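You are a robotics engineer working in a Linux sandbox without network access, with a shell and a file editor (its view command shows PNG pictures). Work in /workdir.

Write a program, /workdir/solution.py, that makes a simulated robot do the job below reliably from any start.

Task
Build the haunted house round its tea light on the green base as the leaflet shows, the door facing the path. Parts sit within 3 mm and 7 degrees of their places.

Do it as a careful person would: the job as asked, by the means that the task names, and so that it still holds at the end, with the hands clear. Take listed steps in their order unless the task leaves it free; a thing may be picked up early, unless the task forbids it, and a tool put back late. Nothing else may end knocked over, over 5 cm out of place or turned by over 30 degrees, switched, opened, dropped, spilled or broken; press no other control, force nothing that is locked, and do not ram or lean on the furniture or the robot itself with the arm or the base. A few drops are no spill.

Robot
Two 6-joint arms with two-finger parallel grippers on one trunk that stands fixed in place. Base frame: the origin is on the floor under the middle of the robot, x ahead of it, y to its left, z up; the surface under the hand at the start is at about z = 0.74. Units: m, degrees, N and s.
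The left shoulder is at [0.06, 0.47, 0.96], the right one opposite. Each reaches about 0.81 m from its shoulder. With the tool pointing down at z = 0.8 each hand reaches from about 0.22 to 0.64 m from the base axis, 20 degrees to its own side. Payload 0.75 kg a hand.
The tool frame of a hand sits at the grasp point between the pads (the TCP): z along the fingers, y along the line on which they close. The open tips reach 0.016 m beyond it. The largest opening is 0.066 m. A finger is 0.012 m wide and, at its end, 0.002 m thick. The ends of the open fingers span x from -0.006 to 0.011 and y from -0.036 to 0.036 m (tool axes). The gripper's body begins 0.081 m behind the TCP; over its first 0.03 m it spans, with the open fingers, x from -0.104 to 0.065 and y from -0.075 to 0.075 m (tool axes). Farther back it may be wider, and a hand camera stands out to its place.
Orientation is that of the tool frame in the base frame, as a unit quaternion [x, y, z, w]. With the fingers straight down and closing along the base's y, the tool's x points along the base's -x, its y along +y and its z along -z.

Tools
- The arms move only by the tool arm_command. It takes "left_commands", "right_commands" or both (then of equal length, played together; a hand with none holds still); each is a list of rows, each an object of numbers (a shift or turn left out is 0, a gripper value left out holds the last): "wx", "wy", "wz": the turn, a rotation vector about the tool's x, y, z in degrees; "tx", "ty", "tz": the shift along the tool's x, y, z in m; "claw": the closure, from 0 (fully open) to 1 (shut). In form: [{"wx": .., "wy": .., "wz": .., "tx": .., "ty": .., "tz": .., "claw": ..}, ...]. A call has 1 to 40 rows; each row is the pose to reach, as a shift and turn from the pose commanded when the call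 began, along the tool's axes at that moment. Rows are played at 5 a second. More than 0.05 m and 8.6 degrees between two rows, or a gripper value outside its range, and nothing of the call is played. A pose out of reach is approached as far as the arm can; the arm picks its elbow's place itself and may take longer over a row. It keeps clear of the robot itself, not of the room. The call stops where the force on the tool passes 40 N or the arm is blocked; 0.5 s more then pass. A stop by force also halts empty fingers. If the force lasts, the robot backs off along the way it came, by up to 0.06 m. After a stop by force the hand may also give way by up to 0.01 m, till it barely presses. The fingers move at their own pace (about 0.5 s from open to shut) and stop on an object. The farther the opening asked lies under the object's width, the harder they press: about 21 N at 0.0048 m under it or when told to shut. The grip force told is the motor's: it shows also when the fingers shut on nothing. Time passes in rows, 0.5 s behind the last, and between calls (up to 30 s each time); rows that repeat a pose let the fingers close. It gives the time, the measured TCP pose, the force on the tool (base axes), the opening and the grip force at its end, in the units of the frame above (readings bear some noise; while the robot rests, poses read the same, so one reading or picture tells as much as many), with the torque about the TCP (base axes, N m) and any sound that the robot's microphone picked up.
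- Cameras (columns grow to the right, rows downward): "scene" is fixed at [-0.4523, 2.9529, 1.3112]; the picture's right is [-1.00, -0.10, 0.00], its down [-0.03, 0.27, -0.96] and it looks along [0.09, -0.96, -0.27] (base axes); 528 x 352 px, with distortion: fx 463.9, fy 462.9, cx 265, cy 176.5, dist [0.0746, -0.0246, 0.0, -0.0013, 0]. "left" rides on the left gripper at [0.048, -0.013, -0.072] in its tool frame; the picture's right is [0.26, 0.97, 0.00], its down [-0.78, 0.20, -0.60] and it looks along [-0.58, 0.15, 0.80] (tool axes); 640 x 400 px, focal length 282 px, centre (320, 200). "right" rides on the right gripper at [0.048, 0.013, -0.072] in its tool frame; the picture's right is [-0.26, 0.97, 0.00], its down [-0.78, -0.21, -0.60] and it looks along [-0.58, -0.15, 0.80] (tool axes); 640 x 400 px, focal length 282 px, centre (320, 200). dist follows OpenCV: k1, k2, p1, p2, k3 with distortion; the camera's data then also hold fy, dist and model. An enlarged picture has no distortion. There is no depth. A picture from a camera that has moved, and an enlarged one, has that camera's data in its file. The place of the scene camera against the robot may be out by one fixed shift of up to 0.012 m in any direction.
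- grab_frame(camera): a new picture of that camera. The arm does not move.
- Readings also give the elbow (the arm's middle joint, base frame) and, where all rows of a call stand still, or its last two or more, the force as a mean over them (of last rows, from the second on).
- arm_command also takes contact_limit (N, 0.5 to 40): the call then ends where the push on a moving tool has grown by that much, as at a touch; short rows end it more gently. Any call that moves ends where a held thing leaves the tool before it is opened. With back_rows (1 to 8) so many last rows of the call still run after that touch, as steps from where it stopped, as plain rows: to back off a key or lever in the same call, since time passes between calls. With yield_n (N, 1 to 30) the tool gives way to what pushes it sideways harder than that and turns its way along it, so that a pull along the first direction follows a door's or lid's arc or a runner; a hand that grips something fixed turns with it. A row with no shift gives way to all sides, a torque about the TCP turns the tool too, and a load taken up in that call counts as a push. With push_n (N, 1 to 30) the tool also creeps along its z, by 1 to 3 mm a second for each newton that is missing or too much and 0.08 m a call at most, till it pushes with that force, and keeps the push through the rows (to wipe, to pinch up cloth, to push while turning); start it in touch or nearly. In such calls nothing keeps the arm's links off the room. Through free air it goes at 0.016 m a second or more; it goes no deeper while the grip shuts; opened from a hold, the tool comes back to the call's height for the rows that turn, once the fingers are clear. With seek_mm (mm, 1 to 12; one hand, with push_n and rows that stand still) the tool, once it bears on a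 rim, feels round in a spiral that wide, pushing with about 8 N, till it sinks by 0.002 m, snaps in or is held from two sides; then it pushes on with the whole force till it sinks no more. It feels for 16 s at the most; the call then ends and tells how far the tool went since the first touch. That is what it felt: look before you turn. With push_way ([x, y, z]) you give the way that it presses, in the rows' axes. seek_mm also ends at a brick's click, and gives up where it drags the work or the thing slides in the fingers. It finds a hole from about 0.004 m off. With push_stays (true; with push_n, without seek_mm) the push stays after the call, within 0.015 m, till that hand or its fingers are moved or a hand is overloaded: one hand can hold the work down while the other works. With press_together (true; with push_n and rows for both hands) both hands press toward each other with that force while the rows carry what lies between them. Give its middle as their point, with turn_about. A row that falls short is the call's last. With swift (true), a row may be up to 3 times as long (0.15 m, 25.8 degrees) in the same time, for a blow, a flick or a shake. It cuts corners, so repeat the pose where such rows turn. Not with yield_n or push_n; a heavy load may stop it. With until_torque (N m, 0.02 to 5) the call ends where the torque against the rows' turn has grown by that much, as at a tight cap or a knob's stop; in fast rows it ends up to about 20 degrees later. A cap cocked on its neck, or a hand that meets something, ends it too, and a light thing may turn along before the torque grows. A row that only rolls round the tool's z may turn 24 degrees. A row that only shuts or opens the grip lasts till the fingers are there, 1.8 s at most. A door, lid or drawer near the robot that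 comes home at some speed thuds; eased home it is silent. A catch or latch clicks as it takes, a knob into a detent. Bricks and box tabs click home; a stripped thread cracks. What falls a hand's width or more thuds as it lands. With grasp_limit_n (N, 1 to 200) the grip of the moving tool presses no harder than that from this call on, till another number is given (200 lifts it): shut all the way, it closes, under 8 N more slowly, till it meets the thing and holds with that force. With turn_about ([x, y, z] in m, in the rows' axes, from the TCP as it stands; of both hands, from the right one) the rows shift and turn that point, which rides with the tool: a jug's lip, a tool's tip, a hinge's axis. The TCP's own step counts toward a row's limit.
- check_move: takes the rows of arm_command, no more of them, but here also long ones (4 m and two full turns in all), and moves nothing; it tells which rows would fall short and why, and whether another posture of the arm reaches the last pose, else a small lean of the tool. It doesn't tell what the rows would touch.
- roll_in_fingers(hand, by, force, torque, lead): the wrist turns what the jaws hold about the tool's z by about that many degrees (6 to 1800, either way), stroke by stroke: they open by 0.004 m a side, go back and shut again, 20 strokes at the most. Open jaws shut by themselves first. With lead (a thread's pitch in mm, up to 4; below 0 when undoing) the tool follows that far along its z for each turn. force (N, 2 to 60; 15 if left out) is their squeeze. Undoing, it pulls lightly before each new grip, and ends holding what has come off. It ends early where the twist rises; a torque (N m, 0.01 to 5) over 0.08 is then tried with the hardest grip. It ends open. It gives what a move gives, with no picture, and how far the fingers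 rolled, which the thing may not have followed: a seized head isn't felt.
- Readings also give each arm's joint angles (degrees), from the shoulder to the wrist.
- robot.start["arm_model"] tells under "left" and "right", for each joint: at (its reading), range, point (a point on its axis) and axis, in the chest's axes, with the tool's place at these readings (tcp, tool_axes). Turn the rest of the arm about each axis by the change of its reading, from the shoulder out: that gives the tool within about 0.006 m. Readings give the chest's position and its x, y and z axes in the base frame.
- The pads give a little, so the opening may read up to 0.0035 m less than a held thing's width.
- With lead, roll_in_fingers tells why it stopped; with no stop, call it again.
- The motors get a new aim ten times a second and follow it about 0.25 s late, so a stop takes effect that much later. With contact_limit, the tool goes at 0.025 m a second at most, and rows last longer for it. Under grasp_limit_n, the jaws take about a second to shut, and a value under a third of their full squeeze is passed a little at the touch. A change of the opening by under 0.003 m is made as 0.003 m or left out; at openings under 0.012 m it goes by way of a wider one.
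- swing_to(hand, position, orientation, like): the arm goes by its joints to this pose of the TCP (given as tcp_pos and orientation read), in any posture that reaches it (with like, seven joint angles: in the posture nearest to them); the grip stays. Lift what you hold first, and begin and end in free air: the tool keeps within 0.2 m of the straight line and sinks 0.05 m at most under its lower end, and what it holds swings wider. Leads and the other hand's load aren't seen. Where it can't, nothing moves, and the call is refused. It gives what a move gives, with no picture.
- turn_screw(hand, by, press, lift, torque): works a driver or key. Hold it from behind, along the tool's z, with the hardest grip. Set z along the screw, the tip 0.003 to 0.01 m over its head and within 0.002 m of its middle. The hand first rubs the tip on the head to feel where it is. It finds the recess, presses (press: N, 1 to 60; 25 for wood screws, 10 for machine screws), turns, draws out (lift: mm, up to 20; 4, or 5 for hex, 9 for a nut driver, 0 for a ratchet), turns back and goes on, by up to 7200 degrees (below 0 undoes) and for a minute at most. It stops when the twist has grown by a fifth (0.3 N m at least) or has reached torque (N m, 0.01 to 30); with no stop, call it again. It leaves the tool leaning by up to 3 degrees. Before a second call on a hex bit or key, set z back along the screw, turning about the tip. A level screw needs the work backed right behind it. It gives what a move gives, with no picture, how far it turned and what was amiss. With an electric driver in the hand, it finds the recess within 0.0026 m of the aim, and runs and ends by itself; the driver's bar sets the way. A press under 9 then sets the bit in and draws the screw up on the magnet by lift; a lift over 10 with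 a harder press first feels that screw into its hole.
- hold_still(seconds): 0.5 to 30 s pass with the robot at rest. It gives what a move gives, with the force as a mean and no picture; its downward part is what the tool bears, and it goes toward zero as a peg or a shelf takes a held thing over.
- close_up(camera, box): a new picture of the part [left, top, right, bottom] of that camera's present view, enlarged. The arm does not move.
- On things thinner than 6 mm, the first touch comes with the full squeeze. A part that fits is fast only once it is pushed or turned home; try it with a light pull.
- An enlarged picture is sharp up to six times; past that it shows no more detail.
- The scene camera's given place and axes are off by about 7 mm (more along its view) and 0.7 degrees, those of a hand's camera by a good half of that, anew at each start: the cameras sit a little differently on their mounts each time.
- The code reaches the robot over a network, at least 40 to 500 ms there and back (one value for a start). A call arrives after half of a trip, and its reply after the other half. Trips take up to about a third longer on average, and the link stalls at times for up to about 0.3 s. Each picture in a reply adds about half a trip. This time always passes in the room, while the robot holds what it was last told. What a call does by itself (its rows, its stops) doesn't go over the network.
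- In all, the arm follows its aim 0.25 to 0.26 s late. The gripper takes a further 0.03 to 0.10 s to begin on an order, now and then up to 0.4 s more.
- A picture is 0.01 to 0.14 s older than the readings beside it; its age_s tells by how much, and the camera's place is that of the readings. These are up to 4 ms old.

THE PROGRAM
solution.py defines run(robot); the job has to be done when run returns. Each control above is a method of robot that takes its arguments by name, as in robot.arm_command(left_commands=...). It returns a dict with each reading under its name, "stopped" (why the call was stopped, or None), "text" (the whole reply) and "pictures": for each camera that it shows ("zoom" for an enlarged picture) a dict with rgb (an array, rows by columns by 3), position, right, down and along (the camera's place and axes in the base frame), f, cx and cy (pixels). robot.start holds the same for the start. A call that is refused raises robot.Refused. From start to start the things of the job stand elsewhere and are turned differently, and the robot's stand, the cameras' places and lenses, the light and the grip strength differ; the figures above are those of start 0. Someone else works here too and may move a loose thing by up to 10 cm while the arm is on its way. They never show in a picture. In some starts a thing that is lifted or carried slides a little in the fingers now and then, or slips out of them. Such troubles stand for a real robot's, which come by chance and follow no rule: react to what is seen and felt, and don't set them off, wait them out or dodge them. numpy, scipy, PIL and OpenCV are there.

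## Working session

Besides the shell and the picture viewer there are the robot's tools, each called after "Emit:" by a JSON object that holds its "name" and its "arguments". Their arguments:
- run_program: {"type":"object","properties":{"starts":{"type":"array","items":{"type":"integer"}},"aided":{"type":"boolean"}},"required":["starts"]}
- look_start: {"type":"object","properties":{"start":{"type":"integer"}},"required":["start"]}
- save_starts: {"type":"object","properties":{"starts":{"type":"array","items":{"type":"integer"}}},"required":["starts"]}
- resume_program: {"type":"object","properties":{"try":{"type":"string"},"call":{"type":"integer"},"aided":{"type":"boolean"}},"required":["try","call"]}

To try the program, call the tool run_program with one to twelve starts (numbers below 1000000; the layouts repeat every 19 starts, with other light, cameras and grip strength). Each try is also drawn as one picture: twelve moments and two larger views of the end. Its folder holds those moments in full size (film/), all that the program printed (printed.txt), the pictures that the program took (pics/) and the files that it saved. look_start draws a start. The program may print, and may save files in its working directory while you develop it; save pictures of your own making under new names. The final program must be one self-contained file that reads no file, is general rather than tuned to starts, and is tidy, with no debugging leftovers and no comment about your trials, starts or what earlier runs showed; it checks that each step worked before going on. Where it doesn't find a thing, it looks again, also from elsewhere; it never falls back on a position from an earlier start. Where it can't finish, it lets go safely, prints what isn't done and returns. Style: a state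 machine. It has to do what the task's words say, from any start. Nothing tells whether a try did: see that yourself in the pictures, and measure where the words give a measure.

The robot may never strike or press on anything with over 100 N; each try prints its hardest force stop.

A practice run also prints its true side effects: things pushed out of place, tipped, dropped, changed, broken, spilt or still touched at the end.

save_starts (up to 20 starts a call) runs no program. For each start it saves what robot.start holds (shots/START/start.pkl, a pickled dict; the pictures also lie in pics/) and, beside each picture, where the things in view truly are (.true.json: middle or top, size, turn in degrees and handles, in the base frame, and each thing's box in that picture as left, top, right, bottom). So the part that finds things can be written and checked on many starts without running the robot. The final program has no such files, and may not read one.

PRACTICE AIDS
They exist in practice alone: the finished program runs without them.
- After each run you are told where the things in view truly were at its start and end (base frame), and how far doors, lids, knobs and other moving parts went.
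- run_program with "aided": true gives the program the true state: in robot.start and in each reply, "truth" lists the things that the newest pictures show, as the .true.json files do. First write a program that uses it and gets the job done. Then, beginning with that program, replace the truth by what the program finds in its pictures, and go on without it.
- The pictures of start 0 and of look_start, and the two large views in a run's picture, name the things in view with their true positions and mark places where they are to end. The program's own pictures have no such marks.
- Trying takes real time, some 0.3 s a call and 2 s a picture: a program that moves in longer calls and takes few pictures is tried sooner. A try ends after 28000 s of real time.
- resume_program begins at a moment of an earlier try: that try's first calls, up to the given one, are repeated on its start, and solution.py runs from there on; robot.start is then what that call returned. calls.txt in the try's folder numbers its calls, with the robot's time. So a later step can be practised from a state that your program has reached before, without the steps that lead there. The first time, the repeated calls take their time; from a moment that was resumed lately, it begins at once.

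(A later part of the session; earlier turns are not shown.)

```bash
cd /workdir/dev; cat geo.py shape.py vis.py arm0.py
```

```text
import cv2
import numpy as np
from scipy.optimize import least_squares
from scipy.spatial import ConvexHull, Delaunay
from scipy.spatial.transform import Rotation

MM = 0.001
DEG = np.pi / 180


# ---------------------------------------------------------------- frames

def rx(a):
    c, s = np.cos(a), np.sin(a)
    return np.array([[1, 0, 0], [0, c, -s], [0, s, c]])


def ry(a):
    c, s = np.cos(a), np.sin(a)
    return np.array([[c, 0, s], [0, 1, 0], [-s, 0, c]])


def rz(a):
    c, s = np.cos(a), np.sin(a)
    return np.array([[c, -s, 0], [s, c, 0], [0, 0, 1]])


def frame(R, p=(0, 0, 0)):
    T = np.eye(4)
    T[:3, :3], T[:3, 3] = R, p
    return T


def shift(x=0.0, y=0.0, z=0.0):
    return frame(np.eye(3), (x, y, z))


def inv(T):
    return frame(T[:3, :3].T, -T[:3, :3].T @ T[:3, 3])


def apply(T, points):
    return np.asarray(points) @ T[:3, :3].T + T[:3, 3]


def rotvec(R):
    return cv2.Rodrigues(np.ascontiguousarray(R, float))[0].ravel()


def twist(v):
    """The frame that is shifted by v[:3] and turned by the rotation vector v[3:]."""
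    return frame(cv2.Rodrigues(np.array(v[3:], float))[0], v[:3])


def untwist(T):
    return np.r_[T[:3, 3], rotvec(T[:3, :3])]


def unit(v):
    v = np.asarray(v, float)
    return v / np.maximum(np.linalg.norm(v, axis=-1, keepdims=True), 1e-12)


def yaw_of(T):
    return np.arctan2(T[1, 0], T[0, 0])


def lean_of(T):
    return np.arccos(np.clip(T[2, 2], -1, 1))


def wrap(a, period=2 * np.pi):
    return (a + period / 2) % period - period / 2


def between(A, B, s):
    """The frame at the fraction s of the straight way from A to B."""
    return A @ twist(s * untwist(inv(A) @ B))

from geo import *
#---
# ---------------------------------------------------------------- shapes

def rect(w, d, x=0.0, y=0.0, r=0.0):
    """Counter-clockwise outline of a rectangle, with corners rounded by r."""
    out = []
    for k, (sx, sy) in enumerate([(1, 1), (-1, 1), (-1, -1), (1, -1)]):
        for a in (k + np.linspace(0, 1, 5 if r else 1)) * np.pi / 2:
            out.append([x + sx * (w / 2 - r) + r * np.cos(a), y + sy * (d / 2 - r) + r * np.sin(a)])
    return np.array(out)


def circle(r, x=0.0, y=0.0, n=32):
    a = np.arange(n) * 2 * np.pi / n
    return np.c_[x + r * np.cos(a), y + r * np.sin(a)]


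def arch(w, bottom, top, x=0.0):
    a = np.linspace(0, np.pi, 11)
    bow = np.c_[x + w / 2 * np.cos(a), top - w / 2 + w / 2 * np.sin(a)]
    return np.vstack([[x + w / 2, bottom], bow, [x - w / 2, bottom]])


def level(outline, z):
    return np.c_[outline, np.full(len(outline), float(z))]


def upright(outline, y):
    return np.c_[outline[:, 0], np.full(len(outline), float(y)), outline[:, 1]]


def area_normal(ring):
    return unit(np.cross(ring, np.roll(ring, -1, 0)).sum(0))


class Shape:
    """A part as edges to find in pictures and convex lumps that hide and collide. Built in mm."""

    def __init__(self):
        self.edges = np.zeros((0, 4, 3))        # two ends and the normals of the two faces
        self.marked = np.zeros(0, bool)         # shows even where it is no outline
        self.planes, self.starts = np.zeros((0, 4)), []
        self.lumps = []

    def add_edges(self, a, b, n1, n2, marked=None):
        rows = np.stack(np.broadcast_arrays(a * MM, b * MM, n1, n2), 1)
        if marked is None:
            marked = (rows[:, 2] * rows[:, 3]).sum(1) < np.cos(35 * DEG)
        self.edges = np.concatenate([self.edges, rows])
        self.marked = np.r_[self.marked, np.broadcast_to(marked, len(rows))]

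    def lump(self, *rings):
        points = np.vstack(rings) * MM
        hull = ConvexHull(points)
        planes = np.unique(hull.equations.round(6), axis=0)
        box = np.r_[np.c_[np.eye(3), -points.max(0)], np.c_[-np.eye(3), points.min(0)]]
        self.starts.append(len(self.planes))
        self.planes = np.vstack([self.planes, planes, box])
        self.lumps.append(hull)
        return self

    def loft(self, *rings, ends=(True, True), convex=True):
        """The body through these outlines, which follow each other along their normal."""
        rings = np.array(rings)
        axis = unit(rings[-1].mean(0) - rings[0].mean(0))
        if area_normal(rings[0]) @ axis < 0:
            rings = rings[:, ::-1]
        ahead = np.roll(rings, -1, 1)
        sides = unit(np.cross(ahead[:-1] - rings[1:], ahead[1:] - rings[:-1]))
        faces = [-area_normal(rings[0])] + list(sides) + [area_normal(rings[-1])]
        for k in range(len(rings)):
            if (k > 0 or ends[0]) and (k < len(rings) - 1 or ends[1]):
                self.add_edges(rings[k], ahead[k], faces[k], faces[k + 1])
        for k, side in enumerate(sides):
            self.add_edges(rings[k], rings[k + 1], side, np.roll(side, 1, 0))
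        return self.lump(*rings) if convex else self

    def cutout(self, outline, thickness):
        """A flat figure that stands in the x-z plane."""
        front, back = upright(outline, -thickness / 2), upright(outline, thickness / 2)
        self.loft(front, back, convex=False)
        for corners in Delaunay(outline).simplices:
            middle = tuple(outline[corners].mean(0))
            if cv2.pointPolygonTest(outline.astype(np.float32), middle, True) > 0.05:
                self.lump(front[corners], back[corners])
        return self

    def mark(self, ring, normal, closed=True):
        """An outline on a face: paint, or the rim of a socket."""
        a, b = (ring, np.roll(ring, -1, 0)) if closed else (ring[:-1], ring[1:])
        normal = unit(normal)
        self.add_edges(a, b, normal, normal, True)
        return self

    def clearance(self, points):
        """About how far these points lie outside the body; negative within."""
        gap = points @ self.planes[:, :3].T + self.planes[:, 3]
        return np.maximum.reduceat(gap, self.starts, 1).min(1)

    def hides(self, eye, points, margin):
        """Which points lie behind the body, grown by margin, as seen from eye."""
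        out = self.planes[:, :3] @ eye + self.planes[:, 3] - margin
        rate = (points - eye) @ self.planes[:, :3].T
        t = -out / np.where(np.abs(rate) < 1e-12, 1e-12, rate)
        enter = np.maximum.reduceat(np.where(rate <= -1e-12, t, 0.0), self.starts, 1)
        leave = np.minimum.reduceat(np.where(rate > -1e-12, t, 1.0), self.starts, 1)
        return (np.maximum(enter, 0) < np.minimum(leave, 1)).any(1)

    def corners(self):
        return np.vstack([hull.points[hull.vertices] for hull in self.lumps])

from shape import *
#---
# ---------------------------------------------------------------- finding shapes in pictures

class Picture:
    """One picture. Poses that go with it are given in the camera's frame."""

    def __init__(self, data):
        self.rgb = np.asarray(data['rgb'])[..., :3]
        self.f = float(data['f'])
        self.centre = np.array([data['cx'], data['cy']], float) - 0.5
        self.size = np.array(self.rgb.shape[1::-1])
        self.smooth = cv2.GaussianBlur(self.rgb.astype(np.float32), (0, 0), 0.8)
        self.blockers = []                      # (shape, pose, margin) of what may be in the way

    def project(self, points):
        return points[..., :2] / np.maximum(points[..., 2:], 1e-3) * self.f + self.centre

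    def rays(self, uv):
        xy = (np.asarray(uv, float) - self.centre) / self.f
        return np.concatenate([xy, np.ones(xy.shape[:-1] + (1,))], -1)

    def holds(self, uv, border=3):
        return ((uv >= border) & (uv <= self.size - 1 - border)).all(-1)

    def free(self, points):
        """Which points are in the picture and not behind a blocker."""
        seen = (points[:, 2] > 0.02) & self.holds(self.project(points))
        for shape, pose, margin in self.blockers:
            back = inv(pose)
            seen[seen] = ~shape.hides(back[:3, 3], apply(back, points[seen]), margin)
        return seen

    def edge_points(self, shape, pose, spacing=6.0):
        """Points on the shape's visible edges (own frame), their normals in the picture,
        and whether they lie on its outline, in which case the normal points outward."""
        eye = inv(pose)[:3, 3]
        a, b, n1, n2 = shape.edges.transpose(1, 0, 2)
        sight = unit(eye - (a + b) / 2)
        f1, f2 = (n1 * sight).sum(1), (n2 * sight).sum(1)
        outline = (f1 > 0) != (f2 > 0)
        shown = outline | (shape.marked & (np.minimum(f1, f2) > 0.1))
        ua, ub = self.project(apply(pose, a)), self.project(apply(pose, b))
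        length = np.minimum(np.linalg.norm(ub - ua, axis=1), 1500)
        due = np.where(shown & (length > 1.5), length / spacing, 0)
        count = np.diff(np.r_[0, np.cumsum(due)].round()).astype(int)
        k = np.repeat(np.arange(len(a)), count)
        s = (np.arange(len(k)) - np.repeat(np.cumsum(count) - count, count) + 0.5) / count[k]
        points = a[k] + s[:, None] * (b - a)[k]
        seen = self.free(apply(pose, points))
        seen[seen] = ~shape.hides(eye, points[seen], -0.3 * MM)
        k, points = k[seen], points[seen]
        normals = unit(ub - ua)[k][:, ::-1] * [1, -1]
        outward = self.project(apply(pose, points + 1e-4 * (n1 + n2)[k]))
        flip = ((outward - self.project(apply(pose, points))) * normals).sum(1) < 0
        normals[flip] *= -1
        return points, normals, outline[k]

    def steps(self, uv, normals, reach):
        """The strongest steps of colour across each point: offsets (px) and strengths."""
        t = np.arange(-reach - 2, reach + 3, dtype=np.float32)
        line = uv[:, None] + t[:, None] * normals[:, None]
        colour = 0
        for side in (-2, 0, 2):
            at = (line + side * (normals[:, None, ::-1] * [1, -1])).astype(np.float32)
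            colour = colour + cv2.remap(self.smooth, at, None, cv2.INTER_LINEAR,
                                        borderMode=cv2.BORDER_REPLICATE) / 3
        g = np.linalg.norm(colour[:, 2:] - colour[:, :-2], axis=2) / 2
        left, mid, right = g[:, :-2], g[:, 1:-1], g[:, 2:]
        peak = np.where((mid > left) & (mid >= right) & (mid > 1.5), mid, 0)
        offset = t[2:-2] + 0.5 * (left - right) / np.minimum(left - 2 * mid + right, -1e-6)
        best = np.argsort(-peak, 1)[:, :4]
        return np.take_along_axis(offset, best, 1), np.take_along_axis(peak, best, 1)


class Fit:
    """A pose that was fitted to edges: how certain it is and what share of the edges was met."""

    def __init__(self, pose, cov, share, count):
        self.pose, self.cov, self.share, self.count = pose, cov, share, count


def edge_terms(picture, shape, pose, reach):
    points, normals, _ = picture.edge_points(shape, pose)
    if not len(points):
        return None
    uv = picture.project(apply(pose, points))
    offsets, strengths = picture.steps(uv, normals, reach)
    return picture, points, normals, (uv * normals).sum(1)[:, None] + offsets, strengths


def edge_errors(term, pose, scale):
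    """Distance of each point to the step that suits it best, its weight and its derivatives."""
    picture, points, normals, places, strengths = term
    P = apply(pose, points)
    errors = (picture.project(P) * normals).sum(1)[:, None] - places
    weights = strengths / (strengths + 5) * np.clip(1 - (errors / scale) ** 2, 0, 1) ** 2
    weights *= (strengths / np.maximum(strengths[:, :1], 1e-6)) ** 0.5
    best = weights.argmax(1)[:, None]
    grad = np.c_[normals, -(P[:, :2] * normals).sum(1) / P[:, 2]] * (picture.f / P[:, 2:])
    grad = grad @ pose[:3, :3]
    return (np.take_along_axis(errors, best, 1)[:, 0], np.take_along_axis(weights, best, 1)[:, 0],
            np.c_[grad, np.cross(points, grad)])


def fit_edges(pictures, shape, pose, spread, reaches=(12, 6, 4), expected=None):
    """Moves the pose till the shape's edges lie on those of the pictures, all from one place.
    spread: how far it may lie from the expected pose, as six deviations or their covariance."""
    expected = pose if expected is None else expected
    prior = np.linalg.inv(np.diag(np.square(spread)) if np.ndim(spread) == 1 else spread)
    for reach in reaches:
        terms = [t for t in (edge_terms(p, shape, pose, reach) for p in pictures) if t]
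        if not terms:
            return Fit(pose, np.linalg.inv(prior), 0.0, 0)
        for scale in np.array([1.3, 1.0, 0.75, 0.55, 0.5]) * reach:
            e, w, J = (np.concatenate(x) for x in zip(*[edge_errors(t, pose, scale) for t in terms]))
            trust = w * 4 / scale ** 2
            info = J.T @ (J * trust[:, None]) + prior
            pose = pose @ twist(-np.linalg.solve(info, J.T @ (e * trust) + prior @ untwist(inv(expected) @ pose)))
    return Fit(pose, np.linalg.inv(info), float(np.mean((w > 0.08) & (np.abs(e) < 1.3))), len(e))

from vis import *
#---
# ---------------------------------------------------------------- the arms' geometry

UPPER, UPPER_BEND, FORE, HAND = 0.3059, 11.22 * DEG, 0.3, 0.2
SHOULDER = {'left': np.array([0.06, 0.47, 0.96]), 'right': np.array([0.06, -0.47, 0.96])}
MOUNT = {'left': twist(np.r_[0.0483, -0.0129, -0.07245, np.array([-31.16, -23.97, 72.44]) * DEG]),
         'right': twist(np.r_[0.0483, 0.0129, -0.07245, np.array([-25.67, -33.42, 100.85]) * DEG])}
DOWN = np.diag([-1.0, 1.0, -1.0])


def forward(side, q):
    """The tool's frame for the six joint angles, each counted right-handed."""
    turned = rz(q[0])
    fore = turned @ ry(q[1] + q[2])
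    wrist = SHOULDER[side] + turned @ ry(q[1] + UPPER_BEND)[:, 2] * UPPER + fore[:, 2] * FORE
    R = fore @ rz(q[3]) @ ry(q[4]) @ rz(q[5])
    return frame(R, wrist + HAND * R[:, 2])


def inverse(side, T):
    """The joint angles for a tool frame, elbow up and wrist unflipped; None if out of reach."""
    w = T[:3, 3] - HAND * T[:3, 2] - SHOULDER[side]
    c = (w @ w - UPPER ** 2 - FORE ** 2) / (2 * UPPER * FORE)
    if abs(c) > 1:
        return None
    bend = np.arccos(c)
    lift = np.arctan2(np.hypot(w[0], w[1]), w[2]) - np.arctan2(FORE * np.sin(bend), UPPER + FORE * c)
    q = [np.arctan2(w[1], w[0]), lift - UPPER_BEND, bend + UPPER_BEND]
    M = (rz(q[0]) @ ry(q[1] + q[2])).T @ T[:3, :3]
    return np.array(q + [np.arctan2(M[1, 2], M[0, 2]), np.arccos(np.clip(M[2, 2], -1, 1)),
                         np.arctan2(M[2, 1], -M[2, 0])])
```

```bash
cd /workdir/dev; cat util.py off.py m_base.py xlib.py mk.sh mont.py kin.py
```

```text
import pickle,glob,json,os,cv2
import numpy as np
from PIL import Image
np.set_printoptions(precision=2,suppress=True,linewidth=200)
def loadpic(f):
    p=json.load(open(f[:-4]+'.json')); p={k:(np.array(v) if isinstance(v,list) else v) for k,v in p.items()}
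    p['rgb']=np.array(Image.open(f).convert('RGB')); p['file']=f; return p
def loadrun(d):
    """log entries that hold a picture, with it attached"""
    L=pickle.load(open(d+'/log.pkl','rb'))
    fs=[f for f in sorted(glob.glob(d+'/pics/*.png')) if not os.path.basename(f).startswith('000')]
    E=[e for e in L if e['r']['pictures']]
    assert len(E)==len(fs),(len(E),len(fs))
    for e,f in zip(E,fs): e['pic']=loadpic(f)
    return E
def sheet(ims,cols,out='/workdir/pics/a.png',sc=1):
    ims=[cv2.resize(i,None,fx=sc,fy=sc,interpolation=cv2.INTER_AREA) if sc!=1 else i for i in ims]
    H=max(i.shape[0] for i in ims);W=max(i.shape[1] for i in ims)
    S=np.zeros((H*((len(ims)+cols-1)//cols),W*cols,3),np.uint8)
    for k,i in enumerate(ims): S[H*(k//cols):H*(k//cols)+i.shape[0],W*(k%cols):W*(k%cols)+i.shape[1]]=i
    Image.fromarray(S).save(out)
def overlay(P,items,up=1,spacing=3):
    from geo import apply
    im=P.rgb.copy()
    if up!=1: im=cv2.resize(im,None,fx=up,fy=up,interpolation=cv2.INTER_CUBIC)
    cols=[(255,0,255),(0,255,255),(255,255,0),(255,80,0),(0,120,255)]
    for i,(sh,T) in enumerate(items):
        pts,n,o=P.edge_points(sh,T,spacing)
        for u,v in (P.project(apply(T,pts))+0.5)*up-0.5:
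            im[int(round(v)),int(round(u))]=cols[i%5]
    return im
def campic(p):
    from geo import frame
    u,_,vt=np.linalg.svd(np.c_[p['right'],p['down'],p['along']])
    return frame(u@vt,p['position'])
def bundle(make,par,views,free,rounds=(6,4,4),spread=None,verbose=True):
    """views: list of [pictures,pose]; refines shape parameters and poses. Finite differences on edge ends."""
    from vis import fit_edges,edge_terms,edge_errors,apply,twist,MM,DEG
    par=dict(par)
    if spread is None: spread=np.r_[[20*MM]*3,[10*DEG]*3]
    for reach in rounds:
        sh=make(par)
        dE=[]
        for k in free:
            p2=dict(par);p2[k]+=0.01; dE.append((make(p2).edges[:,:2]-sh.edges[:,:2])/0.01)
        dE=np.array(dE)
        H=np.eye(len(free))*0.3; g=np.zeros(len(free)); shares=[]
        for v in views:
            F=fit_edges(v[0],sh,v[1],spread,(reach,reach)); v[1]=F.pose; shares.append(F.share)
            Js=[];es=[];ws=[]
            for P in v[0]:
                t=edge_terms(P,sh,v[1],reach)
                if not t: continue
                e,w,J=edge_errors(t,v[1],reach*0.7)
                pts=t[1]; a,b=sh.edges[:,0],sh.edges[:,1]; d=b-a
                s=np.clip(((pts[:,None]-a)*d).sum(2)/np.maximum((d*d).sum(1),1e-14),0,1)
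                k=np.linalg.norm(a+s[...,None]*d-pts[:,None],axis=2).argmin(1); s=s[np.arange(len(k)),k]
                dp=dE[:,k,0]*(1-s)[:,None]+dE[:,k,1]*s[:,None]
                Js.append(np.c_[J,(dp*J[:,:3]).sum(2).T]);es.append(e);ws.append(w)
            if not Js: continue
            J,e,w=np.vstack(Js),np.concatenate(es),np.concatenate(ws)
            A=J.T@(J*w[:,None]); b=J.T@(e*w); A[:6,:6]+=np.diag(1/np.square(spread))
            K=np.linalg.solve(A[:6,:6],A[:6,6:]); H+=A[6:,6:]-A[6:,:6]@K; g+=b[6:]-K.T@b[:6]
        d=-np.linalg.solve(H,g)
        for k,x in zip(free,d): par[k]+=x
    sd=np.sqrt(np.diag(np.linalg.inv(H)))
    if verbose: print(' '.join(f'{k}={par[k]:.2f}({s:.2f})' for k,s in zip(free,sd)),'\nshares',np.round(shares,2))
    return par
# offline helpers: calibration of start 9
from util import *
from arm0 import *
import kin
def woff(start):
    r=pickle.load(open(f'../shots/{start}/start.pkl','rb'))
    return {h:np.array(r['pictures'][h]['position'])-(kin.tool(r,h)@MOUNT[h])[:3,3] for h in ('left','right')}
def readq(h,C,w): C=C.copy(); C[:3,3]-=w[h]; return inverse(h,C@inv(MOUNT[h]))
def toolT(h,q,x): return frame(np.eye(3),SHOULDER[h])@twist(x[12:])@frame(np.eye(3),-SHOULDER[h])@forward(h,q+x[:6])
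def camT(h,q,x): return toolT(h,q,x)@twist(x[6:12])@MOUNT[h]
SD=np.r_[np.array([.5,.5,.5,1,1,3])*DEG,[3*MM]*3,[.3*DEG]*3,[3*MM]*3,[.2*DEG]*2,.5*DEG]
def calib(D,B,w):
    X={}
    for h in ('left','right'):
        d=[x for x in D if x[0]==h]; Q=[readq(h,x[3],w) for x in d]
        f=lambda x:np.array([untwist(inv(camT(h,q,x)@e[4])@B) for q,e in zip(Q,d)])/np.r_[[.15*MM]*3,[.04*DEG]*3]
        r=least_squares(lambda y:np.r_[f(y*SD).ravel(),y],np.zeros(18)); X[h]=x=r.x*SD
        print(h,'off',x[:6]/DEG,'mount',x[6:9]/MM,x[9:12]/DEG,'W',x[12:15]/MM,x[15:]/DEG,'res',f(x).std(0))
    return X
if __name__=='__main__':
    X=calib(pickle.load(open('cal9.pkl','rb')),frame(rz(-9*DEG),[0.306,0.062,0.74]),woff(9))
    pickle.dump(X,open('X9.pkl','wb'))
from util import *
from vis import *
UP=np.array([0,0,1.])
def make(p):
    s=Shape(); o=rect(190,150,r=p['r']); H=14
    s.loft(level(o,H-p['th']),level(o,H),ends=(False,True))
    for sx in(-1,1):
        for sy in(-1,1): s.mark(level(rect(p['sock'],p['sock'],sx*p['px'],p['hy']+sy*p['py']),H),UP)
    s.mark(level(circle(p['ro'],0,p['ry']),H+p['rh']),UP).mark(level(circle(p['ri'],0,p['ry']),H+p['rh']),UP)
    for k in '123': s.mark(level(rect(p['sw'],p['sd'],p['x'+k],p['y'+k],p['sr']),H+p['sh']),UP)
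    s.mark(level(rect(p['tw'],p['td'],p['tx'],p['ty']),H),UP).mark(level(rect(p['gw'],p['gd'],p['gx'],p['gy']),H),UP)
    return s
par=dict(r=12,th=14,sock=17,px=35.5,py=35.5,hy=20,ro=22.8,ri=19.5,ry=20,rh=4,sw=22,sd=12,sr=4,sh=0.3,x1=0,x2=3,x3=-2,y1=-29,y2=-44,y3=-59,tw=19,td=9,tx=-66,ty=-49,gw=27,gd=9,gx=62,gy=-49)
if __name__=='__main__':
    E=loadrun('../runs/011_start9'); sh=make(par)
    B=frame(rz(-9*DEG),[0.306,0.062,0.74]); views=[]
    for e in E:
        P=Picture(e['pic']); C=campic(e['pic']); best=None
        c={'left':(-.001,-.004,3.5),'right':(.004,-.012,-2)}[e['h']]
        for dx in(-.005,0,.005):
          for dy in (-.004,.004):
            F=fit_edges([P],sh,inv(C)@B@frame(rz(c[2]*DEG),[c[0]+dx,c[1]+dy,0]),np.r_[[10*MM]*3,[4*DEG]*3],(16,10,6,4))
            if best is None or F.share>best.share: best=F
        views.append([[P],best.pose])
    par=bundle(make,par,views,[k for k in par if k!='th'],(6,5,4,4))
    pickle.dump([(e['h'],e['last'],e['pic']['position'],campic(e['pic']),v[1]) for e,v in zip(E,views)],open('cal9.pkl','wb'))
    sheet([overlay(views[i][0][0],[(make(par),views[i][1])]) for i in (0,9,30,41)],2)
import pickle, time
LOG=[]
def strip(r):
    d={k:v for k,v in r.items() if k not in ('pictures',)}
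    d['pictures']={c:{a:b for a,b in p.items() if a!='rgb'} for c,p in r.get('pictures',{}).items()}
    return d
def rec(tag,r,**kw):
    LOG.append(dict(tag=tag,r=strip(r),**kw)); return r
def dump(): pickle.dump(LOG,open('log.pkl','wb'))
def pose(p,az=0,tilt=0,roll=0):
    return frame(rz(np.radians(az))@ry(-np.radians(tilt))@DOWN@rz(np.radians(roll)),p)
class XArm:
    def __init__(s,robot,h):
        s.robot=robot;s.h=h;s.r=robot.start
        s.cmd=tool(s.r,h); s.cmd[:3,:3]=DOWN
    def swing(s,T):
        s.r=s.robot.swing_to(hand=s.h,position=list(T[:3,3]),orientation=list(Rot.from_matrix(T[:3,:3]).as_quat()))
        s.cmd=T.copy(); return rec('swing',s.r,h=s.h,cmd=T.copy())
    def go(s,T,claw=None,hold=1,step=0.04,tag='go',**kw):
        assert ik(s.h,T) is not None
        D=inv(s.cmd)@T; d=D[:3,3]; w=np.degrees(rotvec(D[:3,:3]))
        n=int(max(1,np.ceil(np.linalg.norm(d)/step),np.ceil(np.linalg.norm(w)/8)))
        rows=[]
        for i in range(1,n+1):
            a=i/n
            row=dict(tx=d[0]*a,ty=d[1]*a,tz=d[2]*a,wx=w[0]*a,wy=w[1]*a,wz=w[2]*a)
            if claw is not None: row['claw']=claw
            rows.append(row)
        rows+= [rows[-1]]*hold
        s.r=s.robot.arm_command(**{s.h+'_commands':rows},**kw)
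        s.cmd=T.copy()
        return rec(tag,s.r,h=s.h,cmd=T.copy())
    def grab(s,tag='grab'):
        return rec(tag,s.robot.grab_frame(camera=s.h),h=s.h,cmd=s.cmd.copy(),last=strip(s.r))
    def zoomat(s,P,k,tag='zoom'):
        X=np.array(CAMX[s.h]); C=tool(s.r,s.h)@X
        c=C[:3,:3].T@(np.array(P)-C[:3,3]); u,v=320+281.8*c[0]/c[2],200+281.8*c[1]/c[2]
        w,hh=320/k,200/k
        u=np.clip(u,w,640-w);v=np.clip(v,hh,400-hh)
        return rec(tag,s.robot.close_up(camera=s.h,box=[int(round(x)) for x in (u-w,v-hh,u+w,v+hh)]),h=s.h,cmd=s.cmd.copy(),last=strip(s.r))
CAMX={'left':frame(Rot.from_rotvec([-31.22,-23.97,72.44],degrees=True).as_matrix(),[0.048,-0.013,-0.072]),
      'right':frame(Rot.from_rotvec([-25.62,-33.40,100.78],degrees=True).as_matrix(),[0.048,0.013,-0.072])}
def campose(h,P,dist,az,elev,roll=0,v=120):
    """tool pose so that camera sees P at image row v, from elevation elev, looking along azimuth az."""
    a,e=np.radians(az),np.radians(elev)
    d=np.array([np.cos(a)*np.cos(e),np.sin(a)*np.cos(e),-np.sin(e)])
    right=np.array([-np.sin(a),np.cos(a),0]); down=np.cross(d,right)
    Rc=np.c_[right,down,d]@rz(np.radians(roll))@rx(np.arctan((v-200)/281.8))
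    return frame(Rc,np.array(P)-dist*d)@inv(CAMX[h])
def okq(h,T):
    q=ik(h,T)
    return None if q is None else np.round(np.degrees(q))
#!/bin/bash
cd /workdir/dev; cat kin.py xlib.py "$@" > ../solution.py
import sys,glob,os
from PIL import Image, ImageDraw
# usage: mont.py out cols scale rot files...
out,cols,sc,rot=sys.argv[1],int(sys.argv[2]),float(sys.argv[3]),int(sys.argv[4]); fs=sys.argv[5:]
W,H=int(640*sc),int(400*sc)
im=Image.new('RGB',(W*cols,H*((len(fs)+cols-1)//cols)))
for i,f in enumerate(fs):
    a=Image.open(f).convert('RGB')
    if rot:a=a.rotate(rot)
    k=min(W/a.width,H/a.height)
    a=a.resize((int(a.width*k),int(a.height*k)),Image.LANCZOS)
    ImageDraw.Draw(a).text((3,3),os.path.basename(f)[:-4],fill=(0,255,255))
    im.paste(a,(W*(i%cols),H*(i//cols)))
im.save(out)
import numpy as np
from scipy.spatial.transform import Rotation as Rot
UPPER, UPPER_OFF, FORE, HAND = np.hypot(0.3, 0.06), np.radians(11.22), 0.3, 0.2
SHOULDER = {'left': np.array([0.06, 0.47, 0.96]), 'right': np.array([0.06, -0.47, 0.96])}
SIGN = {'left': -1.0, 'right': 1.0}
DOWN = np.diag([-1.0, 1.0, -1.0])
def rx(a): c, s = np.cos(a), np.sin(a); return np.array([[1, 0, 0], [0, c, -s], [0, s, c]])
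def ry(a): c, s = np.cos(a), np.sin(a); return np.array([[c, 0, s], [0, 1, 0], [-s, 0, c]])
def rz(a): c, s = np.cos(a), np.sin(a); return np.array([[c, -s, 0], [s, c, 0], [0, 0, 1]])
def frame(R, p):
    T = np.eye(4); T[:3, :3] = R; T[:3, 3] = p; return T
def inv(T): return frame(T[:3, :3].T, -T[:3, :3].T @ T[:3, 3])
def fk(h, q):
    """q: azimuth, shoulder, elbow, roll, pitch, roll (rad), all right-handed."""
    A = rz(q[0])
    R = A @ ry(q[1] + q[2])
    w = SHOULDER[h] + A @ ry(q[1] + UPPER_OFF)[:, 2] * UPPER + R[:, 2] * FORE
    R = R @ rz(q[3]) @ ry(q[4]) @ rz(q[5])
    return frame(R, w + HAND * R[:, 2])
def ik(h, T):
    w = T[:3, 3] - HAND * T[:3, 2] - SHOULDER[h]
    r, d = np.hypot(w[0], w[1]), np.linalg.norm(w)
    c = (d * d - UPPER ** 2 - FORE ** 2) / (2 * UPPER * FORE)
    if abs(c) > 1: return None
    e = np.arccos(c)
    up = np.arctan2(r, w[2]) - np.arctan2(FORE * np.sin(e), UPPER + FORE * c)
    q = [np.arctan2(w[1], w[0]), up - UPPER_OFF, e + UPPER_OFF]
    M = (rz(q[0]) @ ry(q[1] + q[2])).T @ T[:3, :3]
    q += [np.arctan2(M[1, 2], M[0, 2]), np.arccos(np.clip(M[2, 2], -1, 1)), np.arctan2(M[2, 1], -M[2, 0])]
    return np.array(q)
def joints(r, h):
    a = np.radians(r[h + '_joint angles']); s = SIGN[h]
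    return np.array([s * a[0], a[1], a[3], s * a[4], a[5], s * a[6]])
def tool(r, h):
    return frame(Rot.from_quat(r[h + '_orientation']).as_matrix(), r[h + '_tcp_pos'])
def rotvec(R): return Rot.from_matrix(R).as_rotvec()
```

```bash
cd /workdir; cat dev/e6.py; ls runs/012_start9/pics | grep png | tr '\n' ' '; cat shots/9/pics/*scene.true.json 2>/dev/null | head -c 5000; ls shots/9 shots/9/pics
```

```text
def run(robot):
    A={h:XArm(robot,h) for h in ('left','right')}
    L,R=A['left'],A['right']
    park={'left':pose([0.35,0.45,1.0],0),'right':pose([0.35,-0.45,1.0],0)}
    def zoom(a,box,tag): rec(tag,robot.close_up(camera=a.h,box=box),h=a.h,cmd=a.cmd.copy(),last=strip(a.r))
    for a,p,az in ((L,[0.55,0.10,0.80],-37),(R,[0.52,-0.1,0.80],37)):
        a.swing(pose(p,az,10))
        for c in (0,0.33,0.66,0.9):
            a.go(a.cmd,claw=c,hold=4)
            a.grab('fing'); zoom(a,[190,70,450,232],'fing')
        a.go(a.cmd,claw=0,hold=4)
        a.swing(park[a.h])
    P=[0.40,0.08,0.92]
    R.swing(campose('right',P,0.27,58,25,0,150))
    for roll in (-150,-105,-60,-15,30,75,120):
        L.swing(pose([0.40,0.08,0.88],-50,0,roll)); L.r=R.r=robot.hold_still(seconds=0.5)
        R.zoomat(P,2,'grip')
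    L.swing(park['left']); R.swing(park['right'])
    for h,P,d,k,vs in [('left',[0.347,0.242,0.765],0.3,2.8,[(-38,45),(-90,60),(20,60),(-38,85)]),
                     ('left',[0.536,0.28,0.765],0.3,3.6,[(-22,25),(-70,45),(30,50)]),
                     ('left',[0.476,0.389,0.758],0.28,4.5,[(-10,28),(-65,45),(45,50),(-10,80)]),
                     ('left',[0.445,0.025,0.756],0.2,6,[(-50,30),(-10,55)]),
                     ('left',[0.216,0.388,0.758],0.22,6,[(-30,65),(-30,85)]),
                     ('right',[0.31,-0.208,0.765],0.33,2.4,[(46,45),(100,60),(-10,60),(46,85)]),
                     ('right',[0.322,-0.247,0.78],0.26,5,[(16,50)]),
                     ('right',[0.298,-0.165,0.78],0.26,5,[(16,50)]),
                     ('right',[0.239,-0.172,0.77],0.24,6,[(16,62)]),
                     ('right',[0.36,-0.171,0.80],0.2,6,[(16,55),(60,80)])]:
        a=A[h]
        if h=='right' and L.cmd[1,3]!=0.45: L.swing(park['left'])
        for az,el in vs:
            try: a.swing(campose(h,P,d,az,el,0,110))
            except robot.Refused as e: print(P,az,el,e); continue
            a.r=robot.hold_still(seconds=0.5); a.zoomat(P,k,'part')
    dump()
000_left.png 000_right.png 000_scene.png 003_left.png 004_zoom.png 007_left.png 008_zoom.png 010_left.png 011_zoom.png 013_left.png 014_zoom.png 021_right.png 022_zoom.png 024_right.png 025_zoom.png 027_right.png 028_zoom.png 031_right.png 032_zoom.png 040_zoom.png 043_zoom.png 047_zoom.png 050_zoom.png 054_zoom.png 057_zoom.png 061_zoom.png 067_zoom.png 071_zoom.png 074_zoom.png 078_zoom.png 082_zoom.png 085_zoom.png 089_zoom.png 092_zoom.png 096_zoom.png 100_zoom.png 103_zoom.png 107_zoom.png 110_zoom.png 114_zoom.png 117_zoom.png 122_zoom.png 125_zoom.png 129_zoom.png 132_zoom.png 136_zoom.png 139_zoom.png 142_zoom.png 146_zoom.png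 149_zoom.png {"time_s": 0.0, "things": [{"name": "graveyard base", "centre": [0.306, 0.062, 0.749], "size": [0.19, 0.15, 0.018], "yaw": -9.0, "tilt": 0, "foot_top_z": [0.74, 0.758], "box": [368, 183, 404, 203]}, {"name": "window wall", "centre": [0.393, 0.256, 0.776], "size": [0.063, 0.005, 0.064], "yaw": -73.0, "tilt": 0, "foot_top_z": [0.744, 0.808], "box": [362, 165, 372, 175]}, {"name": "window wall", "centre": [0.362, 0.247, 0.776], "size": [0.063, 0.005, 0.064], "yaw": -73.0, "tilt": 0, "foot_top_z": [0.744, 0.808], "box": [359, 167, 370, 177]}, {"name": "window wall", "centre": [0.332, 0.238, 0.776], "size": [0.063, 0.005, 0.064], "yaw": -73.0, "tilt": 0, "foot_top_z": [0.744, 0.808], "box": [357, 169, 367, 180]}, {"name": "door wall", "centre": [0.301, 0.228, 0.776], "size": [0.063, 0.005, 0.064], "yaw": -73.0, "tilt": 0, "foot_top_z": [0.744, 0.808], "box": [355, 172, 366, 183]}, {"name": "grooved corner post", "centre": [0.348, -0.129, 0.782], "size": [0.016, 0.016, 0.076], "yaw": -74.0, "tilt": 0, "foot_top_z": [0.744, 0.82], "box": [415, 198, 422, 208]}, {"name": "grooved corner post", "centre": [0.36, -0.171, 0.782], "size": [0.016, 0.016, 0.076], "yaw": -74.0, "tilt": 0, "foot_top_z": [0.744, 0.82], "box": [423, 201, 430, 213]}, {"name": "grooved corner post", "centre": [0.372, -0.213, 0.782], "size": [0.016, 0.016, 0.076], "yaw": -74.0, "tilt": 0, "foot_top_z": [0.744, 0.82], "box": [433, 205, 439, 215]}, {"name": "grooved corner post", "centre": [0.384, -0.256, 0.782], "size": [0.016, 0.016, 0.076], "yaw": -74.0, "tilt": 0, "foot_top_z": [0.744, 0.82], "box": [441, 208, 448, 220]}, {"name": "upper storey", "centre": [0.536, 0.28, 0.768], "size": [0.1, 0.1, 0.056], "yaw": -168.0, "tilt": 0, "foot_top_z": [0.74, 0.796], "box": [366, 156, 387, 172]}, {"name":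 "slate roof", "centre": [0.476, 0.389, 0.758], "size": [0.078, 0.056, 0.036], "yaw": 2.0, "tilt": 0, "foot_top_z": [0.74, 0.776], "box": [350, 155, 364, 165]}, {"name": "chimney", "centre": [0.445, 0.025, 0.756], "size": [0.015, 0.015, 0.032], "yaw": -144.0, "tilt": 0, "foot_top_z": [0.74, 0.772]}, {"name": "roof bat", "centre": [0.322, -0.247, 0.775], "size": [0.052, 0.008, 0.062], "yaw": -74.0, "tilt": 0, "foot_top_z": [0.744, 0.806], "box": [431, 213, 443, 223]}, {"name": "dead tree", "centre": [0.298, -0.165, 0.778], "size": [0.044, 0.008, 0.068], "yaw": -74.0, "tilt": 0, "foot_top_z": [0.744, 0.812], "box": [415, 207, 424, 217]}, {"name": "post holder", "centre": [0.31, -0.208, 0.747], "size": [0.17, 0.15, 0.014], "yaw": -74.0, "tilt": 0, "foot_top_z": [0.74, 0.754], "box": [409, 205, 447, 233]}, {"name": "wall holder", "centre": [0.347, 0.242, 0.747], "size": [0.082, 0.13, 0.014], "yaw": -73.0, "tilt": 0, "foot_top_z": [0.74, 0.754], "box": [352, 174, 372, 186]}]}shots/9:
pics
start.pkl

shots/9/pics:
000_left.json
000_left.png
000_left.true.json
000_right.json
000_right.png
000_right.true.json
000_scene.json
000_scene.png
000_scene.true.json
```

```bash
cd /workdir; rm -f pics/a.png pics/b.png; P=runs/012_start9/pics; python dev/mont.py pics/a.png 3 1 180 $P/{067,071,074,078,082,085,089,092,096}_zoom.png;  python dev/mont.py pics/b.png 3 1 180 $P/{100,103,107,110,114,117,122,125,129}_zoom.png; python dev/mont.py pics/c.png 3 1 180 $P/{132,136,139,142,146,149}_zoom.png
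```

```text
(no output)
```

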